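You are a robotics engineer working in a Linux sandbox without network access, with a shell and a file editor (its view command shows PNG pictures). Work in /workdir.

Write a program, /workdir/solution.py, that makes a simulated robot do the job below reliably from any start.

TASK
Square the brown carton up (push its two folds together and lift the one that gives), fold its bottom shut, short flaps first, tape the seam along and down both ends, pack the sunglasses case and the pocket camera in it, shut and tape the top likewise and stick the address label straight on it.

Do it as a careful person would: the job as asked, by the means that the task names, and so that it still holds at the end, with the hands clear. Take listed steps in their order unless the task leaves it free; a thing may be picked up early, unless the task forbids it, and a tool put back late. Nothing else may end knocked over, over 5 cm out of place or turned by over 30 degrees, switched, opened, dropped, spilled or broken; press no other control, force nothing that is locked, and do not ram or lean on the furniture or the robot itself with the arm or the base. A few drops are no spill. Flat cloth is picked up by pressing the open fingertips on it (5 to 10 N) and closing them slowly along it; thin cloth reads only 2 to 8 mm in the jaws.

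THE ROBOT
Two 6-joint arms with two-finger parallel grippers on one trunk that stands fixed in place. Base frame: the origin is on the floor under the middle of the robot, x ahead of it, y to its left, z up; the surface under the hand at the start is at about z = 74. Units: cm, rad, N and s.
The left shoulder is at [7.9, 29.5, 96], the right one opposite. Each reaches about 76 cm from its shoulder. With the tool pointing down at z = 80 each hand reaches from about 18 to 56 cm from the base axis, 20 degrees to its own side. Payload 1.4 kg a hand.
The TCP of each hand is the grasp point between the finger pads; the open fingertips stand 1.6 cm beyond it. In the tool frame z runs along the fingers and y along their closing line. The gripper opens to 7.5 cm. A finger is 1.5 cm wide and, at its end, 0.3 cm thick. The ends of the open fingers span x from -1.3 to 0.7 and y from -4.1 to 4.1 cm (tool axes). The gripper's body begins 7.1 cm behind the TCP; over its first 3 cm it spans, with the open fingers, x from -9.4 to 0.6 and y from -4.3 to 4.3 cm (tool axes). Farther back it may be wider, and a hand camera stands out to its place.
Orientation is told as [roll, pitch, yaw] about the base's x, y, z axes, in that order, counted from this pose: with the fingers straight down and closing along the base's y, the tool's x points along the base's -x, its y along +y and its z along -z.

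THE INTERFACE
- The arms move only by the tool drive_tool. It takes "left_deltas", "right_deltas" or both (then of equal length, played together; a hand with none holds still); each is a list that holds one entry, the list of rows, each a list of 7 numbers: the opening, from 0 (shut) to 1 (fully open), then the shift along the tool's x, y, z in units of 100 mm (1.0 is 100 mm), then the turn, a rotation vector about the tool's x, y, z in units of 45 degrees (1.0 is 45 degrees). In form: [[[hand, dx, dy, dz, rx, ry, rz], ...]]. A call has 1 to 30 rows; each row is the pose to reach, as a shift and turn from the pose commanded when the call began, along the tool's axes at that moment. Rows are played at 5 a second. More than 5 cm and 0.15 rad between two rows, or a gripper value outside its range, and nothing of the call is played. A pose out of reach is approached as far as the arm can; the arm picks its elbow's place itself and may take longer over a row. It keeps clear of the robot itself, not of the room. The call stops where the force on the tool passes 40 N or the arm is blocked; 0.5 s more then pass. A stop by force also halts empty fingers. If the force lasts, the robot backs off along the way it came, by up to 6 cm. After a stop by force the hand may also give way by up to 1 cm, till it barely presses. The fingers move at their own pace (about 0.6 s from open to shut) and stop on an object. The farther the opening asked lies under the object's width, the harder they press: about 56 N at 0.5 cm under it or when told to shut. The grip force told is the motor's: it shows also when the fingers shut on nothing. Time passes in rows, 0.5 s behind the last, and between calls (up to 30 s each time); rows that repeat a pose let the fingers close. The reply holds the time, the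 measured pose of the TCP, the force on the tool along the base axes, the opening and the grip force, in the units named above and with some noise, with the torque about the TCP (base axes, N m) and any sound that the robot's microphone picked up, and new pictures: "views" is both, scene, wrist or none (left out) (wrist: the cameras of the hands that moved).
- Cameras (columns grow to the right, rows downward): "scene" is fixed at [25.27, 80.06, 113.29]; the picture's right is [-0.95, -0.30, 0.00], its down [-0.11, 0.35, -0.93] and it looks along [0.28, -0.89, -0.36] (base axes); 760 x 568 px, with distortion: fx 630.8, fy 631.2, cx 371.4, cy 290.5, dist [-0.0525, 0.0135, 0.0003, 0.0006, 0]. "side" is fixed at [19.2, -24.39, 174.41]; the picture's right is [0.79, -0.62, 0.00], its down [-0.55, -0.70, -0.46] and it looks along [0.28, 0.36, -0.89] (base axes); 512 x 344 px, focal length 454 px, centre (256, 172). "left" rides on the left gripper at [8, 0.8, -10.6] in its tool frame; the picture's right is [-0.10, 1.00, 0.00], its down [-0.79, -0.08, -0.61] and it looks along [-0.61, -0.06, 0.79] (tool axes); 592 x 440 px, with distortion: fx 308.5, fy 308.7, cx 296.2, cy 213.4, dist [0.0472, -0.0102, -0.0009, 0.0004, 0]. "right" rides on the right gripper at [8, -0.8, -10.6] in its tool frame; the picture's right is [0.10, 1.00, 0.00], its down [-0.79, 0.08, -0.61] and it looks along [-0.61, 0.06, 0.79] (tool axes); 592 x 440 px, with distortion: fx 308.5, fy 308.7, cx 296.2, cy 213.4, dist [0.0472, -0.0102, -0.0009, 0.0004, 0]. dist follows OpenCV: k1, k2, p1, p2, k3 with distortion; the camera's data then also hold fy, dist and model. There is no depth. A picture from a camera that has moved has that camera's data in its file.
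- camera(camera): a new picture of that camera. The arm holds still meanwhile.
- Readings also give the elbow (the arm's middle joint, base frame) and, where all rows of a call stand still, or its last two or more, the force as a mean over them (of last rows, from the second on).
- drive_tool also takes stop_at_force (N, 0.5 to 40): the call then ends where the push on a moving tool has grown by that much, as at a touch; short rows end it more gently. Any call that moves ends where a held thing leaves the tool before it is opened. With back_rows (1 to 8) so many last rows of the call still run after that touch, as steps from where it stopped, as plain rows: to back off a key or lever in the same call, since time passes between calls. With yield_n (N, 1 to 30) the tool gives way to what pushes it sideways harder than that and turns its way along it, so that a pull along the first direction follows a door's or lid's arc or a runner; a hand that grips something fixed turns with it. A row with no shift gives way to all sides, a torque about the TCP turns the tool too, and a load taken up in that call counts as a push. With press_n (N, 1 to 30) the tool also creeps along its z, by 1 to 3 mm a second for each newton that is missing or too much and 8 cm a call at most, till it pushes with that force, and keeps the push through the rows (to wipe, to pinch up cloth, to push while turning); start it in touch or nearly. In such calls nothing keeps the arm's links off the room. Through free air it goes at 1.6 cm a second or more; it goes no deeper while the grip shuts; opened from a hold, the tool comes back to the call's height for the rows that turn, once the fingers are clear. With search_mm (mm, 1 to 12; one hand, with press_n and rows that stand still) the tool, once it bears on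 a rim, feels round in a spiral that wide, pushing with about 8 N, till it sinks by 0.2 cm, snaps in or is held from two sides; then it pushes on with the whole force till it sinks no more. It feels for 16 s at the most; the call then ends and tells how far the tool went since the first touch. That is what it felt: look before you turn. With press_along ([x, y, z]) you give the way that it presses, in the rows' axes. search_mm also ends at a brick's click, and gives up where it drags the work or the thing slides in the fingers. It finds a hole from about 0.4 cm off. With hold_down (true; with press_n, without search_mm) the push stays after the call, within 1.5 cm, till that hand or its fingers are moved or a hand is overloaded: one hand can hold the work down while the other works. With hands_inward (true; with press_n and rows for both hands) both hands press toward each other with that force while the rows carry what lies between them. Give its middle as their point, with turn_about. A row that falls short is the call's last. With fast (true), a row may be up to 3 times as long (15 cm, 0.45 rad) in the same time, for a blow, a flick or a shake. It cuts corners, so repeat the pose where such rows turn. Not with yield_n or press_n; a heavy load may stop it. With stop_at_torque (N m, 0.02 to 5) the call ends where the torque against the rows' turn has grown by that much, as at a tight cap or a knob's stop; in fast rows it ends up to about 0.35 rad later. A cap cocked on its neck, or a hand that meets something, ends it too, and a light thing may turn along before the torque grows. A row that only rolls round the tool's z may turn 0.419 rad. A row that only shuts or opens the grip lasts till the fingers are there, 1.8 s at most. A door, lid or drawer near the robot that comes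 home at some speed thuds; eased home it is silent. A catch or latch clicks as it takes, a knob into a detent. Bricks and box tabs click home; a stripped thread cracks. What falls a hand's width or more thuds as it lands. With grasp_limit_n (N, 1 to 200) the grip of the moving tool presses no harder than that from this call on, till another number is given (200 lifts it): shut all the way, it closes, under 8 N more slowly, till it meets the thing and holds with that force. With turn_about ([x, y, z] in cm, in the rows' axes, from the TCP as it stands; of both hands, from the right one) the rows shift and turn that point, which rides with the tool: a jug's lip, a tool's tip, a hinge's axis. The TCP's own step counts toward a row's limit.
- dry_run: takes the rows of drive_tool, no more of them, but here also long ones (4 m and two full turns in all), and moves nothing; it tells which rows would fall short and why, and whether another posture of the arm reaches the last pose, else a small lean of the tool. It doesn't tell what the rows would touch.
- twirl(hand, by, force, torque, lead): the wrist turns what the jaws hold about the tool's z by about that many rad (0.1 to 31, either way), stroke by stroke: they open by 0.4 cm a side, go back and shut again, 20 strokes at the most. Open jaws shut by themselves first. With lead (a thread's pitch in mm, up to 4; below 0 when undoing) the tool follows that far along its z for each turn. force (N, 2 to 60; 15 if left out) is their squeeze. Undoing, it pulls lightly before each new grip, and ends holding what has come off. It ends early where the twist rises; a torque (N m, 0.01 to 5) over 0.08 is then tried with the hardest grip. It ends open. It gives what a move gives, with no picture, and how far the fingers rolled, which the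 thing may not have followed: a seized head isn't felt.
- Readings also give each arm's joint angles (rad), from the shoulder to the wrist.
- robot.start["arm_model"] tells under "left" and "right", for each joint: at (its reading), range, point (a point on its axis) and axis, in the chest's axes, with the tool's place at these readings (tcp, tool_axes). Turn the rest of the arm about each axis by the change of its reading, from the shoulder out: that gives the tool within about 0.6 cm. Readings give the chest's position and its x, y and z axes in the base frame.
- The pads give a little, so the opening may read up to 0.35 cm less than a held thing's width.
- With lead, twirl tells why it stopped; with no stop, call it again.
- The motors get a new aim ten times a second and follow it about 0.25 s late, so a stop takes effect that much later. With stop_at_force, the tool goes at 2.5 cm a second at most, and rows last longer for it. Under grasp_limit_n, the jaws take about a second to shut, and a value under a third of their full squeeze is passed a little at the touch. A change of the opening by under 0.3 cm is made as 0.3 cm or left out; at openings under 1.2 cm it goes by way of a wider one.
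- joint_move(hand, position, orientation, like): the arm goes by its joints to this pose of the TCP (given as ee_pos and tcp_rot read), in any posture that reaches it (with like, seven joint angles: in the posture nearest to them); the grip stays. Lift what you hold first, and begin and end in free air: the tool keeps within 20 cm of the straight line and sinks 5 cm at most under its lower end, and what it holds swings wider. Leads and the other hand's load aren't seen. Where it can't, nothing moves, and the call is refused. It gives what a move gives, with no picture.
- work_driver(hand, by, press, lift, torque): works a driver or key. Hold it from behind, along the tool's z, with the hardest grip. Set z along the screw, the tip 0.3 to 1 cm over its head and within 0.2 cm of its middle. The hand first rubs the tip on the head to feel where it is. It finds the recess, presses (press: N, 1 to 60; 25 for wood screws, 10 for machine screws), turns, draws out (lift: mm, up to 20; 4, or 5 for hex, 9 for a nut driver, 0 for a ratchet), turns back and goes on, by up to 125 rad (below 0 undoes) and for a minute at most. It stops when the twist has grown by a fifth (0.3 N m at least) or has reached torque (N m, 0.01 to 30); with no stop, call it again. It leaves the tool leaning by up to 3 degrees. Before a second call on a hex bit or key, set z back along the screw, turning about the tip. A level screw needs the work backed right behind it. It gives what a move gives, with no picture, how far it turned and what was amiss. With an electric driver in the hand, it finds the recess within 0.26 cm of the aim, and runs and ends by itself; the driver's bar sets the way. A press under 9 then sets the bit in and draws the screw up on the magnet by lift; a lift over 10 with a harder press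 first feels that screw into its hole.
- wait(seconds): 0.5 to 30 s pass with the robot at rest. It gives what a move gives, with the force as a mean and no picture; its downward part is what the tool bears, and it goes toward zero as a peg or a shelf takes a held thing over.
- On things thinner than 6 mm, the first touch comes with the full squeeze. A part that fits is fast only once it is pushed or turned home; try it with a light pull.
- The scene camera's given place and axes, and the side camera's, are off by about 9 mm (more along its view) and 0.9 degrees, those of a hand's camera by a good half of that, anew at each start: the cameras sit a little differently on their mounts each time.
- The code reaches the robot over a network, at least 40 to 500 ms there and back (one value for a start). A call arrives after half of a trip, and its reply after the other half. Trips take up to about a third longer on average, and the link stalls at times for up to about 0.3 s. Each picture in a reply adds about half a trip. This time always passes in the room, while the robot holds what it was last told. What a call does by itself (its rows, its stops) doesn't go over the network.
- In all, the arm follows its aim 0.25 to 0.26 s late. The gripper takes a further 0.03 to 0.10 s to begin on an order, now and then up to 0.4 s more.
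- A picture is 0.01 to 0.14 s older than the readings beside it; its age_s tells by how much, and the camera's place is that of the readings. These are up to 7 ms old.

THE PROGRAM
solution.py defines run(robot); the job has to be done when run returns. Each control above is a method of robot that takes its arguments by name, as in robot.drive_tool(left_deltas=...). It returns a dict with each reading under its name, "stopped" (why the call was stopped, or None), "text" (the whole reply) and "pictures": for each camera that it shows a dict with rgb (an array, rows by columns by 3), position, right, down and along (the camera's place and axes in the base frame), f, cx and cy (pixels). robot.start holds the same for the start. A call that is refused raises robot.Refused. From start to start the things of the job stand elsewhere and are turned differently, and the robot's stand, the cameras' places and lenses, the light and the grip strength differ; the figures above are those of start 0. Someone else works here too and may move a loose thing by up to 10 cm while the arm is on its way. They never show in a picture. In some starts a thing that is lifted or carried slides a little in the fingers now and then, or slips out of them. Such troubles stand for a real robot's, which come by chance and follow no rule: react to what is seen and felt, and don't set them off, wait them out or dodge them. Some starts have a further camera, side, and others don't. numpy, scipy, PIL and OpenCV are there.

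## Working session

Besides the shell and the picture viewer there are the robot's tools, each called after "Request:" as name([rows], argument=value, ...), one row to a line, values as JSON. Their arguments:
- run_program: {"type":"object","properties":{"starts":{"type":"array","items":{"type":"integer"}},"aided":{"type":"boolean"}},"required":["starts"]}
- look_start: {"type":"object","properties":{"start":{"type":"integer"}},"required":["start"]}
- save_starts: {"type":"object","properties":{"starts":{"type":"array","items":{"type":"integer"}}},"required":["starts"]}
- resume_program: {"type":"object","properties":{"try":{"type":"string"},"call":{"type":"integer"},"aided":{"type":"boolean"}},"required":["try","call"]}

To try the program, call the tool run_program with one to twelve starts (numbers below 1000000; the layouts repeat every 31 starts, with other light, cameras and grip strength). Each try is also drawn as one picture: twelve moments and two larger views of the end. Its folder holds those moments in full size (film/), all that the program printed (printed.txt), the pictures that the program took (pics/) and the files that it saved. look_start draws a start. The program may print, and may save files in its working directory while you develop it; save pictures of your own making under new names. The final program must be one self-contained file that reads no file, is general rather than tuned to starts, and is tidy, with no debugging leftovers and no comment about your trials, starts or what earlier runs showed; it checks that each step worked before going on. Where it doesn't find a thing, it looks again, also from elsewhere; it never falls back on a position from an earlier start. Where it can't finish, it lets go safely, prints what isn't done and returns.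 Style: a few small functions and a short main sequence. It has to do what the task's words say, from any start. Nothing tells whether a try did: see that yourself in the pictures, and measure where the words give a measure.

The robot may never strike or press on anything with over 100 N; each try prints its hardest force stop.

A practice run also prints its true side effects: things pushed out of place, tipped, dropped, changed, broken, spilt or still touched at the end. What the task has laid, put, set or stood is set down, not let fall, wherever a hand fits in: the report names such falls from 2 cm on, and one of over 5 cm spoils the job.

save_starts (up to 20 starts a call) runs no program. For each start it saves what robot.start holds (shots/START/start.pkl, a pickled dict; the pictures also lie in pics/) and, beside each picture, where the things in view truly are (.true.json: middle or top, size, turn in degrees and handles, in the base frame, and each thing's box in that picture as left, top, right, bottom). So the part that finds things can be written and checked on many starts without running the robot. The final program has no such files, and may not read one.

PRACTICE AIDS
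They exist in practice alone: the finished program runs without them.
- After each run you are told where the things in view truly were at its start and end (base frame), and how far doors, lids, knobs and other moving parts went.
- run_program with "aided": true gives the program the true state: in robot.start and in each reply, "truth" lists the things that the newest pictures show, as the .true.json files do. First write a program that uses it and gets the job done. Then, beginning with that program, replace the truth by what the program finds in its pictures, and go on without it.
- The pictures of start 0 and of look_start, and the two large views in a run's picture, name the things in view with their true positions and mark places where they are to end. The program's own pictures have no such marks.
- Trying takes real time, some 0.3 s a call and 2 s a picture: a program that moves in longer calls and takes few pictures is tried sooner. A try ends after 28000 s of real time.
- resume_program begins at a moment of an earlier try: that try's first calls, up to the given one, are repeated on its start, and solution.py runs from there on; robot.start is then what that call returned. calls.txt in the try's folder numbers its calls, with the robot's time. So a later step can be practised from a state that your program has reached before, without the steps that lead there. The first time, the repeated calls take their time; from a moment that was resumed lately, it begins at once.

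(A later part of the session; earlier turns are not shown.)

```bash
cd /workdir && cat src/b1_sight.py src/b2_models.py
```

```text
# ---------------------------------------------------------------- seeing

# Each colour is a line between two shades (log red/green, log blue/green), a width, and a range of log brightness against the table's.
COLOURS = {"card": ((0.20, -0.42), (0.38, -0.80), 0.19, -1.7, 1), "tape": ((0.38, -0.74), (0.72, -1.60), 0.22, -2.2, 1),
           "red": ((0.60, 0.10), (1.30, 0.25), 0.35, -2.6, 1), "blue": ((-0.35, 0.36), (-0.65, 0.60), 0.27, -2.0, 1),
           "green": ((-0.18, -0.03), (-0.36, -0.10), 0.13, -1.7, 1), "white": ((-0.03, 0.06), (0.06, -0.12), 0.16, -0.25, 1),
           "dark": ((0.0, 0.06), (0.05, -0.08), 0.10, -5, -0.35)}
FINGERS = np.array([(0, 440), (0, 320), (185, 155), (235, 155), (235, 325), (345, 325), (345, 150), (400, 150), (592, 320), (592, 440)])


def soft(value):
    """A smooth step from 0 to 1 where the value turns positive."""
    return 0.5 + 0.5 * np.tanh(value)


def sample(image, pixels):
    """The values of an image at pixels (column, row), and 0 outside it."""
    return map_coordinates(image, (pixels[..., 1], pixels[..., 0]), order=1)


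class Part(NamedTuple):
    """A convex piece of a thing."""
    colour: str
    corners: np.ndarray


def corners_of(parts):
    return np.vstack([part.corners for part in parts])


class Edges(NamedTuple):
    """Points on an outline, as mixes of the parts' corners, and where a picture shows them."""
    mix: np.ndarray
    normal: np.ndarray
    pixel: np.ndarray
    weight: np.ndarray
    in_sight: np.ndarray

    def misses(self, view, corners):
        return ((view.project(self.mix @ corners) - self.pixel) * self.normal).sum(1) * self.weight

    def agreeing(self, view, corners):
        """Which share of the outline lies on the edges, if enough of it is in sight."""
        hits = (self.weight > 0) & (abs(self.misses(view, corners)) < 1.6)
        return hits @ self.in_sight / max(self.in_sight.sum(), 0.6 * len(hits), 1)


class View:
    """A picture from a hand's camera, free of distortion and of colour cast, with the place it was taken from."""

    def __init__(self, hand, picture):
        self.hand, self.reading = hand, camera_frame(picture).child(hand.mount.inverse())
        self.camera, self.maps = hand.camera(self.reading, hand.errors), {}
        self.focal, self.centre = vec(picture["f"], picture.get("fy", picture["f"])), vec(picture["cx"], picture["cy"])
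        lens = np.column_stack([np.diag(self.focal), self.centre]).tolist() + [[0, 0, 1]]
        self.rgb = cv2.undistort(np.asarray(picture["rgb"], np.uint8), np.array(lens), vec(*picture.get("dist", [0] * 5)))
        levels = np.log(cv2.GaussianBlur(self.rgb.astype(np.float32), (0, 0), 0.7) + 3)
        shade, light = levels[..., ::2] - levels[..., 1:2], levels[..., 1]
        if hand.grey is None:
            pale = (light > np.percentile(light, 60)) & (np.abs(shade).max(2) < 0.25)
            hand.grey = np.median(shade[pale], 0), np.median(light[pale])
        self.shade, self.light = shade - hand.grey[0], light - hand.grey[1]
        fingers = cv2.fillPoly(np.zeros(light.shape, np.uint8), [FINGERS], 1) & (self.light < -0.6)
        self.clear = cv2.erode(np.float32(self.rgb.any(2) & ~fingers.astype(bool)), np.ones((5, 5)))

    def likeness(self, colour):
        if colour not in self.maps:
            a, b, width, darkest, lightest = map(np.float32, COLOURS[colour])
            share = ((self.shade - a) @ (b - a) / ((b - a) @ (b - a))).clip(0, 1)
            off = np.linalg.norm(self.shade - a - share[..., None] * (b - a), axis=2)
            likeness = soft(3 - 3 * off / width) * soft(6 * (self.light - darkest)) * soft(6 * (lightest - self.light))
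            printed = colour == "white"
            self.maps[colour] = cv2.morphologyEx(likeness, cv2.MORPH_CLOSE, np.ones((7, 7))) if printed else likeness
        return self.maps[colour]

    def project(self, points):
        local = self.camera.local(points)
        return self.centre + self.focal * local[..., :2] / local[..., 2:].clip(1.5)

    def share(self, colour, points):
        """How many of the points show a colour, and how many are in sight."""
        pixels = self.project(points)
        in_sight = sample(self.clear, pixels)
        return vec((sample(self.likeness(colour), pixels) * in_sight).sum(), in_sight.sum())

    def outline(self, parts, colour, spacing):
        """Points along the outline of the parts of a colour, as mixes of corners, and their outward normals."""
        corners, mixes, normals, first = corners_of(parts), [], [], 0
        pixels, single, covered = self.project(corners), np.eye(len(corners)), np.zeros(self.light.shape, np.uint8)
        for part in parts:
            if part.colour == colour:
                ring = first + cv2.convexHull(np.float32(pixels[first:first + len(part.corners)]), returnPoints=False)[:, 0]
                cv2.fillConvexPoly(covered, np.int32(16 * pixels[ring]), 1, shift=4)
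                for a, b in zip(ring, np.roll(ring, -1)):
                    count = int(norm(corners[b] - corners[a]) / spacing + 0.7)
                    shares = (np.arange(count)[:, None] + 0.5) / max(count, 1)
                    mixes.append((1 - shares) * single[a] + shares * single[b])
                    normals += [unit((pixels[b] - pixels[a])[::-1] * (1, -1))] * count
            first += len(part.corners)
        mix, normal = np.vstack(mixes), np.reshape(normals, (-1, 2))
        outer = sample(np.float32(covered), self.project(mix @ corners) + 2.5 * normal) < 0.3
        return mix[outer], normal[outer]

    def agreement(self, parts, shifts):
        """For each shift of the parts, how much of their outline has their colour inside it and not outside."""
        total = 0
        for colour in {part.colour for part in parts}:
            mix, normal = self.outline(parts, colour, 1.6)
            pixels, likeness = self.project(mix @ corners_of(parts) + shifts[:, None]), cv2.blur(self.likeness(colour), (5, 5))
            inside, outside = sample(likeness, pixels - 6 * normal), sample(likeness, pixels + 6 * normal)
            total = total + ((inside * (1.3 - outside) - 0.3) * sample(self.clear, pixels + 6 * normal)).sum(1)
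        return total

    def edges(self, parts, reach):
        """Where, within some pixels of the parts' outline, their colour ends."""
        found, steps = [], np.arange(-reach - 2, reach + 2.1, 0.5)
        for colour in {part.colour for part in parts}:
            mix, normal = self.outline(parts, colour, 0.7)
            pixel, offsets = self.project(mix @ corners_of(parts)), steps[4:-4]
            inside, clear = (sample(image, pixel[:, None] + steps[:, None] * normal[:, None]) for image in (self.likeness(colour), self.clear))
            fall = (inside[:, :-8] - inside[:, 8:]).clip(0) * clear[:, 8:]
            best = (fall * np.exp(-0.5 * (offsets / reach) ** 2)).argmax(1)
            slope = (inside[:, 3:-5] - inside[:, 5:-3]).clip(0) * (abs(offsets - offsets[best, None]) <= 2) + 1e-9
            strength = fall[np.arange(len(best)), best]
            found.append((mix, normal, pixel + (slope @ offsets / slope.sum(1))[:, None] * normal, strength * (strength > 0.35), clear.min(1)))
        return Edges(*map(np.concatenate, zip(*found)))


def solve(misses, start, guess, spread, scale, rounds=2):
    """The numbers that make the misses least, keeping within about spread of the guess and making light of misses over scale."""
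    numbers, spread = np.array(start, float), np.array(spread, float)
    for _ in range(rounds):
        now, step = misses(numbers), np.zeros(len(numbers))
        slopes = np.column_stack([(misses(numbers + 1e-3 * change) - now) * 1e3 for change in np.diag(spread)])
        for _ in range(4):
            trust = slopes.T / (scale ** 2 + (now + slopes @ step) ** 2)
            step = -np.linalg.solve(trust @ slopes + np.eye(len(step)), trust @ now + (numbers - guess) / spread)
        numbers = numbers + step * spread
    return numbers


def fit(scene, guess, spread, views, reaches=(12, 8, 5, 3, 3)):
    """Change a scene's numbers until its outline lies on the edges in the views. Tells them, and which share of it does in each view."""
    numbers = guess
    for reach in reaches:
        edges = [view.edges(scene(numbers), reach) for view in views]

        def misses(trial):
            corners = corners_of(scene(trial))
            return np.concatenate([found.misses(view, corners) for found, view in zip(edges, views)])
        numbers = solve(misses, numbers, guess, spread, reach / 4)
    corners = corners_of(scene(numbers))
    return numbers, vec(*(found.agreeing(view, corners) for found, view in zip(edges, views)))


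def search(model, guess, views, span, turns, shapes=((),)):
    """The frame within a span of the guess, turned by one of the turns, and the shape with which a model agrees best with the views."""
    shifts = np.array(list(itertools.product(np.arange(-span, span + 0.1), np.arange(-span, span + 0.1), [0])))
    options = list(itertools.product(map(guess.turned, turns), shapes))
    scores = np.array([sum(view.agreement(model(frame, *shape), shifts) for view in views) for frame, shape in options])
    option, shift = np.unravel_index(scores.argmax(), scores.shape)
    frame, shape = options[option]
    return Frame(frame.p + shifts[shift], frame.R), shape


def locate(model, guess, views, span=11, turns=range(-30, 31, 6), shapes=((),), slack=()):
    """Where a thing stands level near a guess, its shape's numbers, and how much of its outline the best view shows there."""
    def place(numbers):
        return level(*numbers[:2], guess.p[2], numbers[2])
    rough, shape = search(model, guess, views, span, turns, shapes)
    numbers, shares = fit(lambda numbers: model(place(numbers), *numbers[3:]), np.r_[rough.p[:2], rough.yaw, shape], np.r_[1, 1, 3, slack], views)
    return place(numbers), numbers[3:], shares.max()


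# ---------------------------------------------------------------- what the things look like

def block(colour, frame, xs, ys, zs):
    return Part(colour, frame.p + np.array(list(itertools.product(xs, ys, zs))) @ frame.R.T)


def disc(colour, frame, radius, zs):
    return Part(colour, np.array([frame.at(radius * cosd(angle), radius * sind(angle), z) for angle in range(0, 360, 15) for z in zs]))


def rounded(colour, frame, size, bevel):
    corners = [block(colour, frame, *np.outer(size / 2 - bevel * (1 - axis), (-1, 1))).corners for axis in (X, Y, Z)]
    return Part(colour, np.vstack(corners))


def tube_parts(tube, angle=2, foot=FLAP):
    """The carton lying on its front wall, opened by an angle. Its frame is under that wall's middle; foot is its far end's length."""
    def panel(y, z, slope, width, half, layer):
        frame = Frame(tube.at(0, y, z), tube.R @ turn(X, -slope))
        return [block("card", frame, (-half, half), (-width, 0), layer),
                block("card", frame, (-half - FLAP, half + foot), (BOARD - width, -BOARD), layer)]
    under, over = (-BOARD, 0), (0, BOARD)
    bottom = [block("card", tube, (HIGH / 2,), (-LONG / 2, LONG / 2), (0, SHORT))] if foot < FLAP else []
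    return (panel(LONG / 2, BOARD, 0, LONG, HIGH / 2, under) + panel(-LONG / 2, BOARD, angle, SHORT, HIGH / 2 - BOARD, under)
            + panel(LONG / 2, BOARD, angle, SHORT, HIGH / 2 - BOARD, over)
            + panel(LONG / 2 - SHORT * cosd(angle), BOARD + SHORT * sind(angle), 0, LONG, HIGH / 2, over) + bottom)


def carton_parts(box, foot, shear, *angles):
    """The upright carton. Its frame lies amid the upper hinges; the angles are its left, right, far and near flap's."""
    across = turn(Z, shear)
    slant = np.column_stack([across[:, 0], Y, Z])
    parts = [block("card", Frame(box.p, box.R @ slant), (-CARTON[0], CARTON[0]), (-CARTON[1], CARTON[1]), (-HIGH - min(foot, FLAP - BOARD), -BOARD / 2))]
    sides = [(across @ turn(Z, 90 * end), end * LONG / 2 * Y - BOARD * Z, SHORT) for end in (1, -1)]
    sides += [(turn(Z, 90 - 90 * end), end * SHORT / 2 * across[:, 0], LONG) for end in (1, -1)]
    for (outward, hinge, width), angle in zip(sides, angles):
        flap = box.child(Frame(hinge, outward @ turn(Y, -angle)))
        parts.append(block("card", flap, (0, BOARD), (BOARD - width / 2, width / 2 - BOARD), (0, FLAP)))
    return parts


def gun_parts(gun):
    """The tape gun's handle and hub."""
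    return [block("blue", gun, (-15.35, -2.5), (-2.8, -0.6), (-1.6, 1.6)), disc("blue", gun.moved(*ROLL), 3.8, (2.4,))]


def case_parts(case):
    return [rounded("red", case, SIZES["case"], 0.6)]


def camera_parts(camera):
    """The pocket camera's body, lens ring and flash."""
    return [block("dark", camera, (-2.7, 2.7), (-4.7, 4.7), (-1.7, 0.7)), disc("white", camera.moved(0, -1.3), 2.0, (1.6,)),
            block("white", camera, (0.6, 1.6), (2.05, 3.75), (0.8,))]


def label_parts(label, start=-LABEL_LENGTH / 2):
    return [block("white", label, (start, LABEL_LENGTH / 2), (-LABEL_WIDTH / 2, LABEL_WIDTH / 2), (0,))]


def feeder_parts(label):
    return label_parts(label) + [block("dark", label, (-2.9, 8.4), (-5.9, 5.9), (-7.5, -0.2))]


def on_tray(tray):
    """Where to begin looking for the case, the pocket camera and the label."""
    return {"case": tray.moved(-4.5, 0, 2.5), "camera": tray.moved(-12.8, 0, 2.3), "label": tray.moved(7.3, 0, 8.1)}


def tray_parts(tray):
    things = on_tray(tray)
    return [block("green", tray, (-15.8, 15.8), (-7.8, 7.8), (TRAY[2],))] + case_parts(things["case"]) + feeder_parts(things["label"])
```

```bash
cd /workdir && cat src/b3_job.py
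```

```text
# ---------------------------------------------------------------- finding the things

def viewing_way(point, azimuth, slant, distance, roll=0.0):
    """A pose that has a point in the free half of the hand's picture."""
    sight = tool(azimuth, slant, roll)
    R = sight @ turn(Y, 17)
    return Way(point - distance * sight[:, 2] + R @ vec(-8, 0, 12.2), R, WIDE)


def safe_to_look(job, hand, way):
    """Whether a hand can go to a way, well over the things on the table and away from the robot itself."""
    q, margin = hand.joints(way)
    if margin < 9 or q[2] > 116:
        return False
    balls = hand.balls(way)
    return ((balls[:, 2] - balls[:, 3]).min() > 92 and balls[:, 0].max() < 56 and clearance(balls, SHOULDERS) > 2
            and clearance(balls, job.carton_space()) > 2 and gap_between(balls, hand.other.balls(rest_way(hand.other, 15))) > 6)


def varied_viewpoints(job, hand, point, count):
    """Poses to see a point from that differ as much as they can in every joint, in the order of the wrist's roll."""
    options = itertools.product(range(-180, 180, 20), (20, 35, 50, 62), (36, 46), (-90, -45, 0, 45, 90))
    ways = [way for way in (viewing_way(point, *option) for option in options) if safe_to_look(job, hand, way)]
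    angles = np.array([hand.joints(way)[0] for way in ways])
    scaled, chosen = angles / angles.std(0), [0]
    while len(chosen) < count:
        chosen.append(np.linalg.norm(scaled[:, None] - scaled[chosen], axis=2).min(1).argmax())
    return [ways[k] for k in sorted(chosen, key=lambda k: angles[k, 5])]


def next_viewpoint(job, hands, point, views):
    """The handiest hand and pose to see a point from, well away from where the views were taken."""
    options = itertools.product(range(-120, 121, 15), (20, 32, 44, 56), (36, 44, 52), (0, -45, 45))
    for (aside, *more), hand in itertools.product(sorted(options, key=lambda option: abs(option - vec(0, 30, 44, 0)) @ (1, 2, 2, 0.7)), hands):
        way = viewing_way(point, heading(point - shoulder(hand.side)) + aside, *more)
        if all(norm(way.p - view.reading.at(*FINGERTIP)) > 9 for view in views[-3:]) and safe_to_look(job, hand, way):
            return hand, way
    return hands[0], rest_way(hands[0], -10)


def view_from(job, hand, way):
    job.rig.travel({hand: way, hand.other: rest_way(hand.other, 15)}, must_arrive=False)
    return take_views(job.rig, [hand])


def take_views(rig, hands):
    rig.call("wait", seconds=0.6)
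    return [hand.look() for hand in hands]


def calibrate(rig, views, flat):
    """Work out the arms' errors from views of the flat carton. Tells where it lies and how well each view agrees."""
    def sighting(view):
        """The carton's edges in one view, wherever the arm's errors have put them."""
        rough = search(tube_parts, flat, [view], 7, range(-12, 13, 3))[0]

        def scene(numbers):
            return tube_parts(rough.child(nudge(numbers)))
        return view.edges(scene(fit(scene, np.zeros(6), (2, 2, 1, 3, 3, 3), [view])[0]), 3)

    def scene(numbers):
        for view in views:
            view.camera = view.hand.camera(view.reading, numbers[3:].reshape(2, -1)[int(view.hand.side < 0)])
        return corners_of(tube_parts(level(*numbers[:2], TABLE, numbers[2])))

    def misses(numbers):
        corners = scene(numbers)
        return np.concatenate([found.misses(view, corners) for found, view in zip(edges, views)])
    spread = np.r_[10, 10, 20, ERROR_SPREAD, ERROR_SPREAD] / 4    # edge points share their errors, so they count for less
    numbers = guess = np.r_[flat.p[:2], flat.yaw, np.zeros(len(spread) - 3)]
    edges = [sighting(view) for view in views]
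    for scale in (20, 6, 2, 0.7, 0.7):
        numbers = solve(misses, numbers, guess, spread, scale, rounds=1)
        corners, flat = scene(numbers), level(*numbers[:2], TABLE, numbers[2])
        if scale <= 2:
            edges = [view.edges(tube_parts(flat), 3 + scale) for view in views]
    for hand, errors in zip(rig.hands, numbers[3:].reshape(2, -1)):
        hand.errors = errors
    return flat, vec(*(found.agreeing(view, corners) for found, view in zip(edges, views)))



def table_edge(views):
    """How far ahead of the robot the pale table begins."""
    xs = np.arange(14, 42, 0.5)
    rows = [np.linspace((x, -15, TABLE), (x, 40, TABLE), 100) for x in xs]
    pale, in_sight = np.transpose([sum(view.share("white", row) for view in views) for row in rows])
    shares = pale / (in_sight + 20)
    return xs[(shares[3:] - shares[:-3]).argmax()] + 0.75


class Job:
    """The robot, and what it knows of the things on the table."""

    def __init__(self, robot):
        self.rig = Rig(robot)
        self.carton = self.gun = self.gun_home = self.tray = self.feeder = self.leaflet = self.edge = self.spot = self.tape_spot = None
        self.loose = {}    # what still lies on the tray
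        self.opened = 2.0    # the angle between the carton's walls
        self.flaps = np.zeros(4)    # how far the left, right, far and near flap are folded in

    def carton_space(self):
        """A block that holds the carton and its flaps."""
        if self.carton is None:
            return []
        top = self.carton.p[2] + (FLAP * cosd(self.flaps.min()) if self.carton.p[2] > TABLE else SHORT * sind(self.opened) + 1)
        return [(level(*self.carton.p[:2], TABLE, self.carton.yaw), vec(13, 13, top - TABLE))]

    def blocks(self, but=None):
        """What the hands have to keep clear of."""
        blocks = [(self.tray, TRAY), (self.leaflet, vec(5, 26, 15)),
                  (self.feeder.moved(2.9, 0, -3.8), vec(5.4, 5.9, 3.75)), (self.feeder.moved(-2.85, 0, -0.15), vec(0.35, 4.8, 0.1))]
        blocks += [(frame, SIZES[name] / 2) for name, frame in self.loose.items() if name != but]
        if self.gun:
            blocks += [(Frame(self.gun.at(*ROLL), turn(Z, angle)), vec(4.9, 2.7, 2.9)) for angle in (0, 60, 120)]
            blocks += [(self.gun.moved(-9.3, -1.7), vec(6, 1.1, 1.7)), (self.gun.moved(11, -3.5), vec(4.3, 2.8, 2.9))]
        return blocks

    def is_free(self, spot, from_edge, from_tray):
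        """Whether the carton can stand on a spot."""
        points = [(*spot.at(x, y, TRAY[2]), 0) for x in np.linspace(-CARTON[0], CARTON[0], 7) for y in np.linspace(-CARTON[1], CARTON[1], 9)]
        return spot.p[0] >= self.edge + from_edge and clearance(np.array(points), [(self.tray, TRAY)]) > from_tray

    def free_spot(self, x, yaw):
        """The place nearest to the robot's middle where the carton can stand."""
        return easiest([(level(x, y, TABLE, yaw),) for y in np.arange(0, 20, 0.5)], lambda spot: self.is_free(spot, 0, 2.5))[0]

    def find(self, what, model, guess, hands, enough=0.6, **options):
        """Look for a thing, from one place after another. Two hands look first from where they rest."""
        views, aim = [], guess
        for _ in range(7):
            views += view_from(self, *next_viewpoint(self, hands, aim.p, views)) if views or len(hands) == 1 else take_views(self.rig, hands)
            frame, shape, share = locate(model, guess, views[-3:], **options)
            self.seen(what, frame, shape, share, views[-3:], model)
            if share > enough:
                self.rig.travel({hand: rest_way(hand) for hand in self.rig.hands})
                return frame, shape
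            aim = frame if share > 0.35 else guess
        raise Trouble(f"the {what} was not found")

    def find_lying(self, angles, foot=FLAP):
        """Where the carton lies, and how far it is open: about one of the angles."""
        self.carton, (self.opened,) = self.find("lying carton", functools.partial(tube_parts, foot=foot), self.carton, self.rig.hands,
                                                shapes=[(angle,) for angle in angles], slack=(3,))
        return self.carton

    def find_upright(self):
        foot = self.carton.p[2] - TABLE - HIGH
        self.carton, _ = self.find("carton", lambda box, *shape: carton_parts(box, foot, *shape), self.carton, self.rig.hands,
                                   shapes=[(0, *self.flaps)], slack=(4, 6, 6, 6, 6))
        return self.carton

    def find_gun(self):
        self.gun = self.find("tape gun", gun_parts, self.gun, [self.rig.left])[0]
        return self.gun

    def find_loose(self, name):
        model = {"case": case_parts, "camera": camera_parts, "label": feeder_parts}[name]
        self.loose[name] = self.find(name, model, self.loose[name], [self.rig.right])[0]
        return self.loose[name]

    def find_hanging_label(self, hand, guess):
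        def label(numbers):
            return guess.moved(BENDS_AT).child(nudge(numbers)).moved(-BENDS_AT)
        views = take_views(self.rig, [hand])
        numbers, shares = fit(lambda numbers: label_parts(label(numbers), BENDS_AT), np.zeros(6), (0.6, 0.6, 0.4, 8, 8, 8), views, (20, 14, 8, 5, 3))
        self.seen("hanging", label(numbers), numbers, shares[0], views, lambda frame, *_: label_parts(frame, BENDS_AT))
        return label(numbers)


def get_to_know_arms(job):
    """Find the flat carton and use it to work out the arms' errors. Tells the views that were taken of it."""
    rig = job.rig
    rig.travel({hand: above(hand, hand.way, 103) for hand in rig.hands})
    for swing in (-40, -25, -55):
        rig.travel({hand: rest_way(hand, swing) for hand in rig.hands})
        flat = search(tube_parts, level(45, 20, TABLE, 0), take_views(rig, rig.hands), 18, range(-40, 41, 5))[0]
        views = [view for hand in rig.hands for way in varied_viewpoints(job, hand, flat.at(0, -SHORT / 2), 9) for view in view_from(job, hand, way)]
        job.carton, shares = calibrate(rig, views, flat)
        job.note("calibrated", (shares * 100).round(), *(hand.errors for hand in rig.hands))
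        if np.median(shares) > 0.6:
            return views
    raise Trouble("the flat carton was not found")


def survey(job):
    job.edge = table_edge(get_to_know_arms(job))
    job.gun = job.gun_home = job.find("tape gun", gun_parts, level(45, 41, GUN_HEIGHT, 0), [job.rig.left], span=16)[0]
    job.tray = job.find("tray", tray_parts, level(48, -23, TABLE + TRAY[2], 0), [job.rig.right], 0.5, span=20, turns=range(0, 360, 10))[0]
    job.loose = on_tray(job.tray)
    job.feeder = job.loose["label"]
    job.leaflet = level(max(60, job.carton.p[0] + 15) + 5, job.carton.p[1] - SHORT / 2, TABLE, 0)
    job.spot, job.tape_spot = job.free_spot(max(36, job.edge + 8.5), 0), job.free_spot(max(38.5, job.edge + 10.5), TAPING_YAW)
```

```bash
cd /workdir && cat src/c_steps.py
```

```text
# ---------------------------------------------------------------- making up the carton

def rest_way(hand, swing=-40, lean=22):
    """Where a hand waits: swung in, with its camera on the work, or swung out of the other's way."""
    azimuth = swing * hand.side
    return Way(shoulder(hand.side) + turn(Z, azimuth) @ vec(22, 0, 2 + 0.4 * lean), tool(azimuth, lean), WIDE)


def resting(hand):
    return norm(hand.way.p - rest_way(hand).p) < 1


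def above(hand, way, height):
    """A way raised to a height, and leaning out or in as far as the arm's reach needs there."""
    way = way.shifted(max(0, height - way.p[2]) * Z).pushing(ZERO)
    axis = np.cross(unit((way.p - shoulder(hand.side)) * (1, 1, 0)), Z)
    options = [(way._replace(R=turn(axis, angle) @ way.R),) for angle in sorted(range(-40, 70, 5), key=abs)]
    return easiest(options, lambda raised: hand.ease([raised]))[0]


def withdraw(job, *hands, height=103):
    job.rig.move({hand: above(hand, hand.way, height) for hand in hands})
    job.rig.travel({hand: rest_way(hand) for hand in job.rig.hands if hand in hands or hand.aside})
    for hand in job.rig.hands:
        hand.aside = False


def approach(job, goals, height=103):
    """Bring hands over their goals and down to them, a resting hand making room."""
    plans = {hand: above(hand, way, height) for hand, way in goals.items()}
    for hand in job.rig.hands:
        hand.aside = hand not in goals and (hand.aside or resting(hand))
        if hand.aside:
            plans[hand] = rest_way(hand, 15)
    job.rig.travel(plans)
    job.rig.move(goals, hold=1, steer=0.8)


def fold_way(hand, flat, x, lean, out, inset=0.0):
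    """The jaws so far open that, with the outer fingertip on the table, the inner one is level with a fold's crease."""
    fold, height = (LONG / 2, 0.42) if hand.side > 0 else (-LONG / 2 - SHORT, 0.68)
    spread = height / (sind(lean) * cosd(out))
    p = flat.at(x, fold + hand.side * (spread / 2 * cosd(lean) - inset), height / 2 + 0.15)
    return Way(p, flat.R @ turn(Y, -out) @ turn(X, -hand.side * lean) @ DOWN, spread - 0.6)


def fold_path(angle):
    """How far the right fingertip has gone with its fold when the carton is open by an angle."""
    return 13.3 * vec(0, 1 - cosd(angle), max(0, sind(angle) - 0.035))


def fold_ways(job, flat):
    """Places on the two folds for the hands, and how easily they get there, clear of what stands beside the carton."""
    def ease(hand, way):
        high = way.shifted(flat.R @ fold_path(60)) if hand.side < 0 else way
        return hand.ease([way.shifted(0.9 * hand.side * flat.R[:, 1]), high], job.blocks())
    ways = {hand: easiest([(fold_way(hand, flat, 0, lean, 10),) for lean in ((19, 14) if hand.side > 0 else (19,))], functools.partial(ease, hand))[0]
            for hand in job.rig.hands}
    return ways, min(itertools.starmap(ease, ways.items()))


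def make_room(job):
    """Slide the flat carton, if need be, to where both hands get at its folds."""
    flat = job.carton

    def ease(place):
        return min(fold_ways(job, place)[1], (place.p[0] - job.edge - 6 - 17 * abs(sind(place.yaw))) / 2, (25 - abs(place.yaw)) / 10)

    def pressing(hand, x, out):
        return [fold_way(hand, place, x, 19, out, 5).shifted(0.7 * Z) for place in (flat, goal)]
    shifts = sorted(itertools.product(range(-14, 5, 2), range(-7, 8), (0, 0.5, 1)), key=lambda shift: norm(shift * vec(1, 1, flat.yaw / 4)))
    goal, = easiest([(level(*flat.p + vec(dx, dy, 0), flat.yaw * (1 - share)),) for dx, dy, share in shifts], ease)
    job.note("room", ease(flat), ease(goal), goal.p - flat.p, goal.yaw - flat.yaw)
    if ease(goal) < ease(flat) + 0.4:
        return
    paths = {hand: easiest([(pressing(hand, x, out),) for x in (0, -3) for out in (10, 20, 30)], hand.ease)[0] for hand in job.rig.hands}
    approach(job, {hand: start.shifted(2.5 * Z) for hand, (start, _) in paths.items()}, 92)
    for k in (0, 1, 1):
        job.rig.move({hand: path[k].pushing(-5 * Z) for hand, path in paths.items()}, step=0.7, hold=2, steer=0.8 * k)
    job.rig.move({hand: end.shifted(2.5 * Z) for hand, (_, end) in paths.items()}, step=1.5)
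    withdraw(job, *job.rig.hands)
    job.carton = goal
    job.find_lying([2])


def meet_folds(job):
    """Come down beside the folds and slide in against them. Tells the ways there, unless a finger has landed on something."""
    rig, tube = job.rig, job.carton
    across, ways = tube.R[:, 1], fold_ways(job, tube)[0]
    ways[rig.right] = ways[rig.right].shifted(tube.R @ fold_path(job.opened) * (job.opened > 6))
    approach(job, {hand: way.shifted(1.1 * hand.side * across + 2.5 * Z) for hand, way in ways.items()}, 92)
    for gap, inward in ((1.1, 0), (0, 4)):
        rig.move({hand: way.shifted(gap * hand.side * across).pushing(-4 * Z - inward * hand.side * across) for hand, way in ways.items()}, step=0.5, hold=2)
        job.note("meet")
        if any(hand.p[2] > way.p[2] + 0.55 for hand, way in ways.items()):
            return None
    if abs(norm(rig.left.p - rig.right.p) - norm(ways[rig.left].p - ways[rig.right].p)) < 1.5:
        return [way._replace(p=hand.p) for hand, way in ways.items()]


def foot_way(job, tube):
    """The left fingertips at the foot of the left wall, leaning well away from it, and how easily they get there."""
    def ease(way):
        return job.rig.left.ease([way, way.shifted(2 * tube.R[:, 1])], job.blocks())
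    way, = easiest([(Way(tube.at(0, LONG / 2 + 0.6, 0.7), tube.R @ turn(Y, -out) @ turn(X, -48) @ DOWN, 0),) for out in (0, 10, 20)], ease)
    return way, ease(way)


def wall_way(tube, angle, force=0.0):
    """The right fingertips on the right wall, near its upper end."""
    slope = tube.R @ turn(X, -angle)
    return Way(tube.at(0, -LONG / 2, BOARD) + slope @ vec(0, -12, -0.4), tube.R @ turn(Y, -12) @ turn(X, 31) @ DOWN, 0, force * slope @ Z)


def open_fold(job, low, fold, force):
    """Push the folds together, lift the right one, and slide the opened carton away from the tape gun. Tells whether it gave."""
    rig, left, right, tube = job.rig, job.rig.left, job.rig.right, job.carton
    fold = fold.shifted(-tube.R @ fold_path(job.opened) * (job.opened > 6))

    def push(angle, newtons, slide=0.0):
        """Tells how much nearer the fingertips are than on the flat carton."""
        foot, top = low.shifted(tube.R @ vec(0, -slide, min(slide, 0.5))), fold.shifted(tube.R @ (fold_path(angle) - slide * Y))
        line = newtons * unit(top.p - foot.p)
        rig.move({left: foot.pushing(line * (1, 1, 0) - (0 if slide else 4) * Z), right: top.pushing(-line)}, step=0.7, hold=1)
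        job.note("push", angle, newtons, norm(low.p - fold.p) - norm(left.p - right.p))
        return norm(low.p - fold.p) - norm(left.p - right.p)
    steps = [(0, 9, 0, 2.5), (10, 14, 0, 3), (10, force, 0, 4), (20, force, 0, 4), (28, 20, 0, 4), (40, 13, 2, 4.5), (52, 9, 3, 7)]
    for angle, newtons, least, most in steps:
        if angle > job.opened - 6 and not least - 1 * (least == 0) < push(angle, newtons) < most and not MOCK:
            push(job.opened, 3)
            return False
    slide, _ = easiest([(slide, tube.moved(y=-slide)) for slide in range(13)],
                       lambda _, place: min(foot_way(job, place)[1], right.ease([wall_way(place, angle) for angle in (90, 110, 128)])))
    for step in ((64, 6, 0.1 * slide), (72, 5, 0.5 * slide), (78, 4, slide), (84, 3, slide)):
        push(*step)
    job.carton = tube.moved(y=tube.local(left.p)[1] - LONG / 2 - low.grip / 2)
    return True


def crease_walls(job):
    """Bend the opened walls past square, so that they spring back to it."""
    rig, left, right, tube = job.rig, job.rig.left, job.rig.right, job.carton
    foot, wall = foot_way(job, tube)[0].pushing(-3 * tube.R[:, 1]), functools.partial(wall_way, tube)
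    left.move(foot)
    for angle in (86, 100, 112, 122, 128):
        right.move(wall(angle, angle / 25), step=1, hold=1, steer=0.5)
        job.note("crease", angle)
    rig.call("wait", seconds=20)
    rig.move({right: [wall(110), wall(90), wall(80).shifted(tube.R @ vec(0, -4.5, 1))],
              left: [foot, foot, foot.pushing(ZERO).shifted(tube.R @ vec(0, 3, 2))]}, step=1.2)
    job.note("released")


def square_up(job):
    job.find_lying([2])
    for force in (24, 26, 28, 28, 30, 30):
        if job.opened < 6:
            make_room(job)
        ways = meet_folds(job)
        if ways and open_fold(job, *ways, force):
            crease_walls(job)
        job.rig.move({hand: hand.way.pushing(ZERO).shifted(3 * Z + hand.side * job.carton.R[:, 1]) for hand in job.rig.hands}, step=1.5)
        withdraw(job, *job.rig.hands)
        job.opened = 82
        job.find_lying([2, 14, 30, 46, 64, 82])
        if job.opened > 70:
            return
    raise Trouble("the carton did not open")


def flap_grip(spot, lean, along=0.0, tilt=90.0):
    """The far long flap of an upright carton (tilt 90), or the upper one of a lying carton (0), in the jaws."""
    R = spot.R @ turn(Y, tilt - 90)
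    return Way(spot.p + R @ vec(SHORT / 2 + BOARD / 2, along, HIGH / 2 + FLAP - 3), R @ tool(90, lean))


def stand_up(job, spot, foot):
    """Take the lying carton by its upper flap and stand it on a spot. foot: its lower end's length."""
    hand, tube = job.rig.right, job.carton
    middle = tube.moved(0, -SHORT * cosd(job.opened), SHORT * (sind(job.opened) - 0.5) + BOARD)

    def path(lean, along, first):
        ways = [flap_grip(middle, lean, along, 0)._replace(R=flap_grip(middle, lean, along, first).R)]
        for tilt in np.linspace(first, 90, 5):
            share = (tilt - first) / (90 - first)
            x, y, _ = middle.p + share * (spot.p - middle.p)
            z = TABLE + (HIGH / 2 + foot) * sind(tilt) + (SHORT / 2 + BOARD) * cosd(tilt) + 2 * min(1, 4 * share)
            ways.append(flap_grip(level(x, y, z, tube.yaw + share * (spot.yaw - tube.yaw)), lean, along, tilt))
        ways[1] = ways[1]._replace(p=ways[0].p + 3.5 * Z)
        return [ways[0].shifted(-5 * ways[0].R[:, 2])] + ways
    options = [(lean, along, first) for first in (15, 25, 35) for lean in (40, 30, 50, 60) for along in (0, -3, 3)]
    before, start, lifted, *ways = path(*easiest(options, lambda *option: hand.ease(path(*option), [DECK])))
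    approach(job, {hand: before.jaws(5.5)})
    hand.move(start, step=2, hold=1)
    job.note("at flap")
    hand.move(start.jaws(1.8), lifted.jaws(0), step=1, hold=3, grasp_limit_n=25)
    job.note("pinched")
    hand.move(*ways, step=2.5, hold=1, steer=0.8)
    job.note("upright")
    hand.move(ways[-1].shifted(-2.3 * Z), step=1, hold=1)
    hand.set_jaws(3)
    hand.move(hand.way.shifted(-5 * hand.way.R[:, 2]))
    withdraw(job, hand)
    job.carton = spot.moved(z=foot + HIGH)


def bend_short_flap(job, end, start, goal):
    """Pinch a short flap and bend it. Inward it ends between the long ones, which keeps the carton square."""
    box, sense = job.find_upright(), np.sign(goal)

    def way(angle, reach, lean, out):
        hinge = box.at(0, end * LONG / 2)
        return Way(hinge + box.R @ turn(X, end * angle) @ vec(-1.5, 0, reach), box.R @ turn(X, end * lean) @ tool(0, out))

    def path(out):
        first = start + 15 * sense
        bends = [(angle, 4.5, angle) for angle in (*np.linspace(first, goal, 5)[1:], 0.57 * goal)]
        return [way(*w, out) for w in ((start, 10, first + 7 * sense), (start, 4.5, first), (start + 12 * sense, 4.5, first), *bends, (0.54 * goal, 11, 0.54 * goal))]
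    hands = job.rig.hands[::-int(end * np.sign(start + goal))]
    hand, out = easiest([(hand, out) for out in (28, 20, 36, 10) for hand in hands], lambda hand, out: hand.ease(path(out), job.blocks()))
    over, down, pinch, *bend, back, free = path(out)
    approach(job, {hand: over.jaws(4.5)})
    hand.move(down, step=2, hold=1)
    hand.move(pinch.jaws(0), hold=3, grasp_limit_n=20)
    job.note("pinched", hand.name, out)
    hand.move(*bend, hold=1)
    job.note("bent")
    hand.move(back)
    hand.set_jaws(3)
    hand.move(free)
    withdraw(job, hand)
    job.flaps[int(end < 0)] = 0.45 * goal


def on_flap(hinge, inward, angle, reach, force, gap=0.6):
    """The point on the outer face of a flap that is folded by an angle, and a push against it there."""
    along, outward = cosd(angle) * Z + sind(angle) * inward, sind(angle) * Z - cosd(angle) * inward
    return hinge + reach * along + gap * outward, -force * outward


def push_flaps(job, steps):
    """Fold two facing flaps in step, pushing harder on one that lags, and give the creases time to set."""
    rig = job.rig
    extra = dict.fromkeys(rig.hands, 0.0)
    for plans in steps + steps[-1:] * 2:
        rig.move({hand: way.pushing(way.push + extra[hand] * unit(way.push)) for hand, way in plans.items()}, step=1, steer=0.4)
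        extra = {hand: np.clip(extra[hand] + 2 * (hand.lag() - 0.3), -2, 6) for hand in rig.hands}
        job.note("flaps", *extra.values())
    rig.call("wait", seconds=30)
    job.note("pressed")


def fold_short_flaps(job):
    for end in (1, -1):
        bend_short_flap(job, end, 0, 62)
    rig, box = job.rig, job.find_upright()

    def ways(angle, reach, force, gap=0.6, lean=None):
        plans = {}
        for hand in rig.hands:
            p, push = on_flap(box.at(0, hand.side * LONG / 2), -hand.side * box.R[:, 1], angle, reach, force, gap)
            plans[hand] = Way(p, box.R @ tool(-90 * hand.side, lean or 48 - angle / 10), 4.5, push)
        return plans
    approach(job, ways(10, 5.5, 0, 3.5))
    push_flaps(job, [ways(angle, np.interp(angle, (40, 100), (5.5, 4.8)), 2.5 + angle / 50) for angle in (20, 40, 60, 80, 100, 115, 130)] + [ways(140, 4.8, 8)])
    for plans in (ways(100, 4.8, 0, lean=34), ways(45, 4.8, 0, 2, 34), ways(10, 9, 0, 2, 34)):
        rig.move(plans, step=1.5)
    withdraw(job, *rig.hands)
    job.flaps[:2] = 86


def drag_to(job, spot, near_enough=1.5):
    """Slide the open carton to a spot by one of its long flaps."""
    hand, box = job.rig.right, job.find_upright()
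    goal = spot.moved(z=box.p[2] - TABLE)
    if norm(goal.p - box.p) < near_enough and abs(goal.yaw - box.yaw) < 7:
        return

    def path(back, lean):
        start, end = (flap_grip(frame.moved(-back, 0, -HIGH / 2), lean, -2) for frame in (box, goal))
        return [start.shifted(5 * Z), start, end.shifted(0.2 * Z), end.shifted(5 * Z)]
    options = itertools.product((0, SHORT + BOARD), (35, 45, 55, 25, 15))
    over, start, end, free = path(*easiest(options, lambda *option: hand.ease(path(*option), [DECK])))
    approach(job, {hand: over.jaws(5)})
    hand.move(start, step=2, hold=1)
    hand.set_jaws(0, grasp_limit_n=20)
    hand.move(end, step=2, hold=1)
    hand.set_jaws(3.5)
    hand.move(free)
    withdraw(job, hand)
    job.carton = goal


def fold_long_flaps(job):
    rig, box = job.rig, job.find_upright()
    axes = {rig.left: box.R @ tool(0, 50), rig.right: box.R @ tool(125, 50, -20)}

    def ways(angle, reach, force, gap=0.6):
        plans = {}
        for hand in rig.hands:
            hinge = box.at(-hand.side * SHORT / 2, hand.side * np.interp(angle, (68, 92), (0, 1.5)), BOARD / 2)
            p, push = on_flap(hinge, hand.side * box.R[:, 0], angle, reach, force, gap)
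            plans[hand] = Way(p, axes[hand], 0, push)
        return plans
    approach(job, ways(0, 5.7, 0, 3.5))
    push_flaps(job, [ways(angle, 5.7, min(8, 3 + angle / 8)) for angle in (5, 20, 32, 44, 56, 68, 80)] + [ways(92, 5.7, 11)])
    for plans in (ways(70, 5.7, 2), ways(50, 6, 0, 1), ways(40, 8, 0, 3)):
        rig.move(plans, step=1.5)
    withdraw(job, *rig.hands)
    job.flaps[2:] = 53


def on_short_wall(hand, middle, R, force=0.0, gap=0.0):
    inward = -hand.side * middle.R[:, 1]
    return Way(middle.p - (LONG / 2 + BOARD + gap) * inward, R, 0, force * inward)


def carry_between(job, places, axes, force):
    """Clamp the carton's short walls between two fingertips and take the point midway through the places."""
    rig, gap = job.rig, 0.0

    def held(k, **options):
        return {hand: on_short_wall(hand, places[k], axes[hand][k], **options) for hand in rig.hands}
    approach(job, held(0, gap=2.8))
    for _ in range(2):
        rig.move(held(0, force=force, gap=gap), step=1, hold=2)
        gap += (norm(rig.left.p - rig.right.p) - norm(rig.left.way.p - rig.right.way.p)) / 2
        job.note("held", gap)
    for k in range(1, len(places)):
        rig.move(held(k, force=force, gap=gap), step=1.2, hold=1, steer=0.4)
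        job.note("carried")
    rig.move(held(-1, gap=2.8), step=1)
    withdraw(job, *rig.hands)


def turn_back(job):
    """Slide the shut carton round until it faces the robot again."""
    start, end = job.find_upright().moved(z=-HIGH / 2), job.spot.at(4, 2)
    places = [level(*(start.p + share * (end - start.p))[:2], start.p[2], (1 - share) * start.yaw) for share in np.linspace(0, 1, 5)]

    def ease(hand, R):
        return min(hand.ease([on_short_wall(hand, place, R, gap=gap) for gap in (1.5, 2.8)], [(place, CARTON), DECK]) for place in places[::4])
    axes = {hand: [max((tool(-azimuth * hand.side, lean, roll) for azimuth in (60, 75, 90, 105) for lean in (35, 45, 55) for roll in range(-90, 91, 30)),
                       key=lambda R: ease(hand, R))] * len(places) for hand in job.rig.hands}
    carry_between(job, places, axes, 3)
    job.carton = places[-1].moved(z=HIGH / 2)


def lay_on_side(job):
    """Lift the carton by its near side, so that it swings over, and lay it down with its open end toward the robot."""
    start, hands = job.find_upright().moved(-4.5, 0, -HIGH / 2 - 1), job.rig.hands
    shares, heights = (0, 0.2, 0.45, 0.75, 1, 1, 1), TABLE + vec(start.p[2] - TABLE, 13.5, 16, 18, 18.5, 14.5, 11.6)

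    def plan(dx, dy):
        end = job.spot.at(dx, dy)
        places = [level(*(start.p + share * (end - start.p))[:2], z, (1 - share) * start.yaw) for share, z in zip(shares, heights)]

        def rolled(hand, lean):
            return [turn(Y, 60 * share - lean) @ turn(X, -45 * hand.side) @ DOWN for share in shares]

        def ease(hand, axes):
            return hand.ease([on_short_wall(hand, place, R, gap=2.8) for place, R in zip(places, axes)], job.blocks() + [DECK])
        axes = {hand: easiest([(rolled(hand, lean),) for lean in (50, 60, 40, 68)], lambda axes: ease(hand, axes))[0] for hand in hands}
        return places, axes, min(ease(hand, axes[hand]) for hand in hands)
    places, axes, _ = easiest((plan(dx, dy) for dy in (3, 0, 7, 11) for dx in (7, 4, 1)), lambda places, axes, ease: ease)
    carry_between(job, places, axes, 7)
    job.carton, job.flaps = level(*(places[-1].p + X)[:2], TABLE, 0), np.zeros(4)
    job.find_lying([90], 0.5)
```

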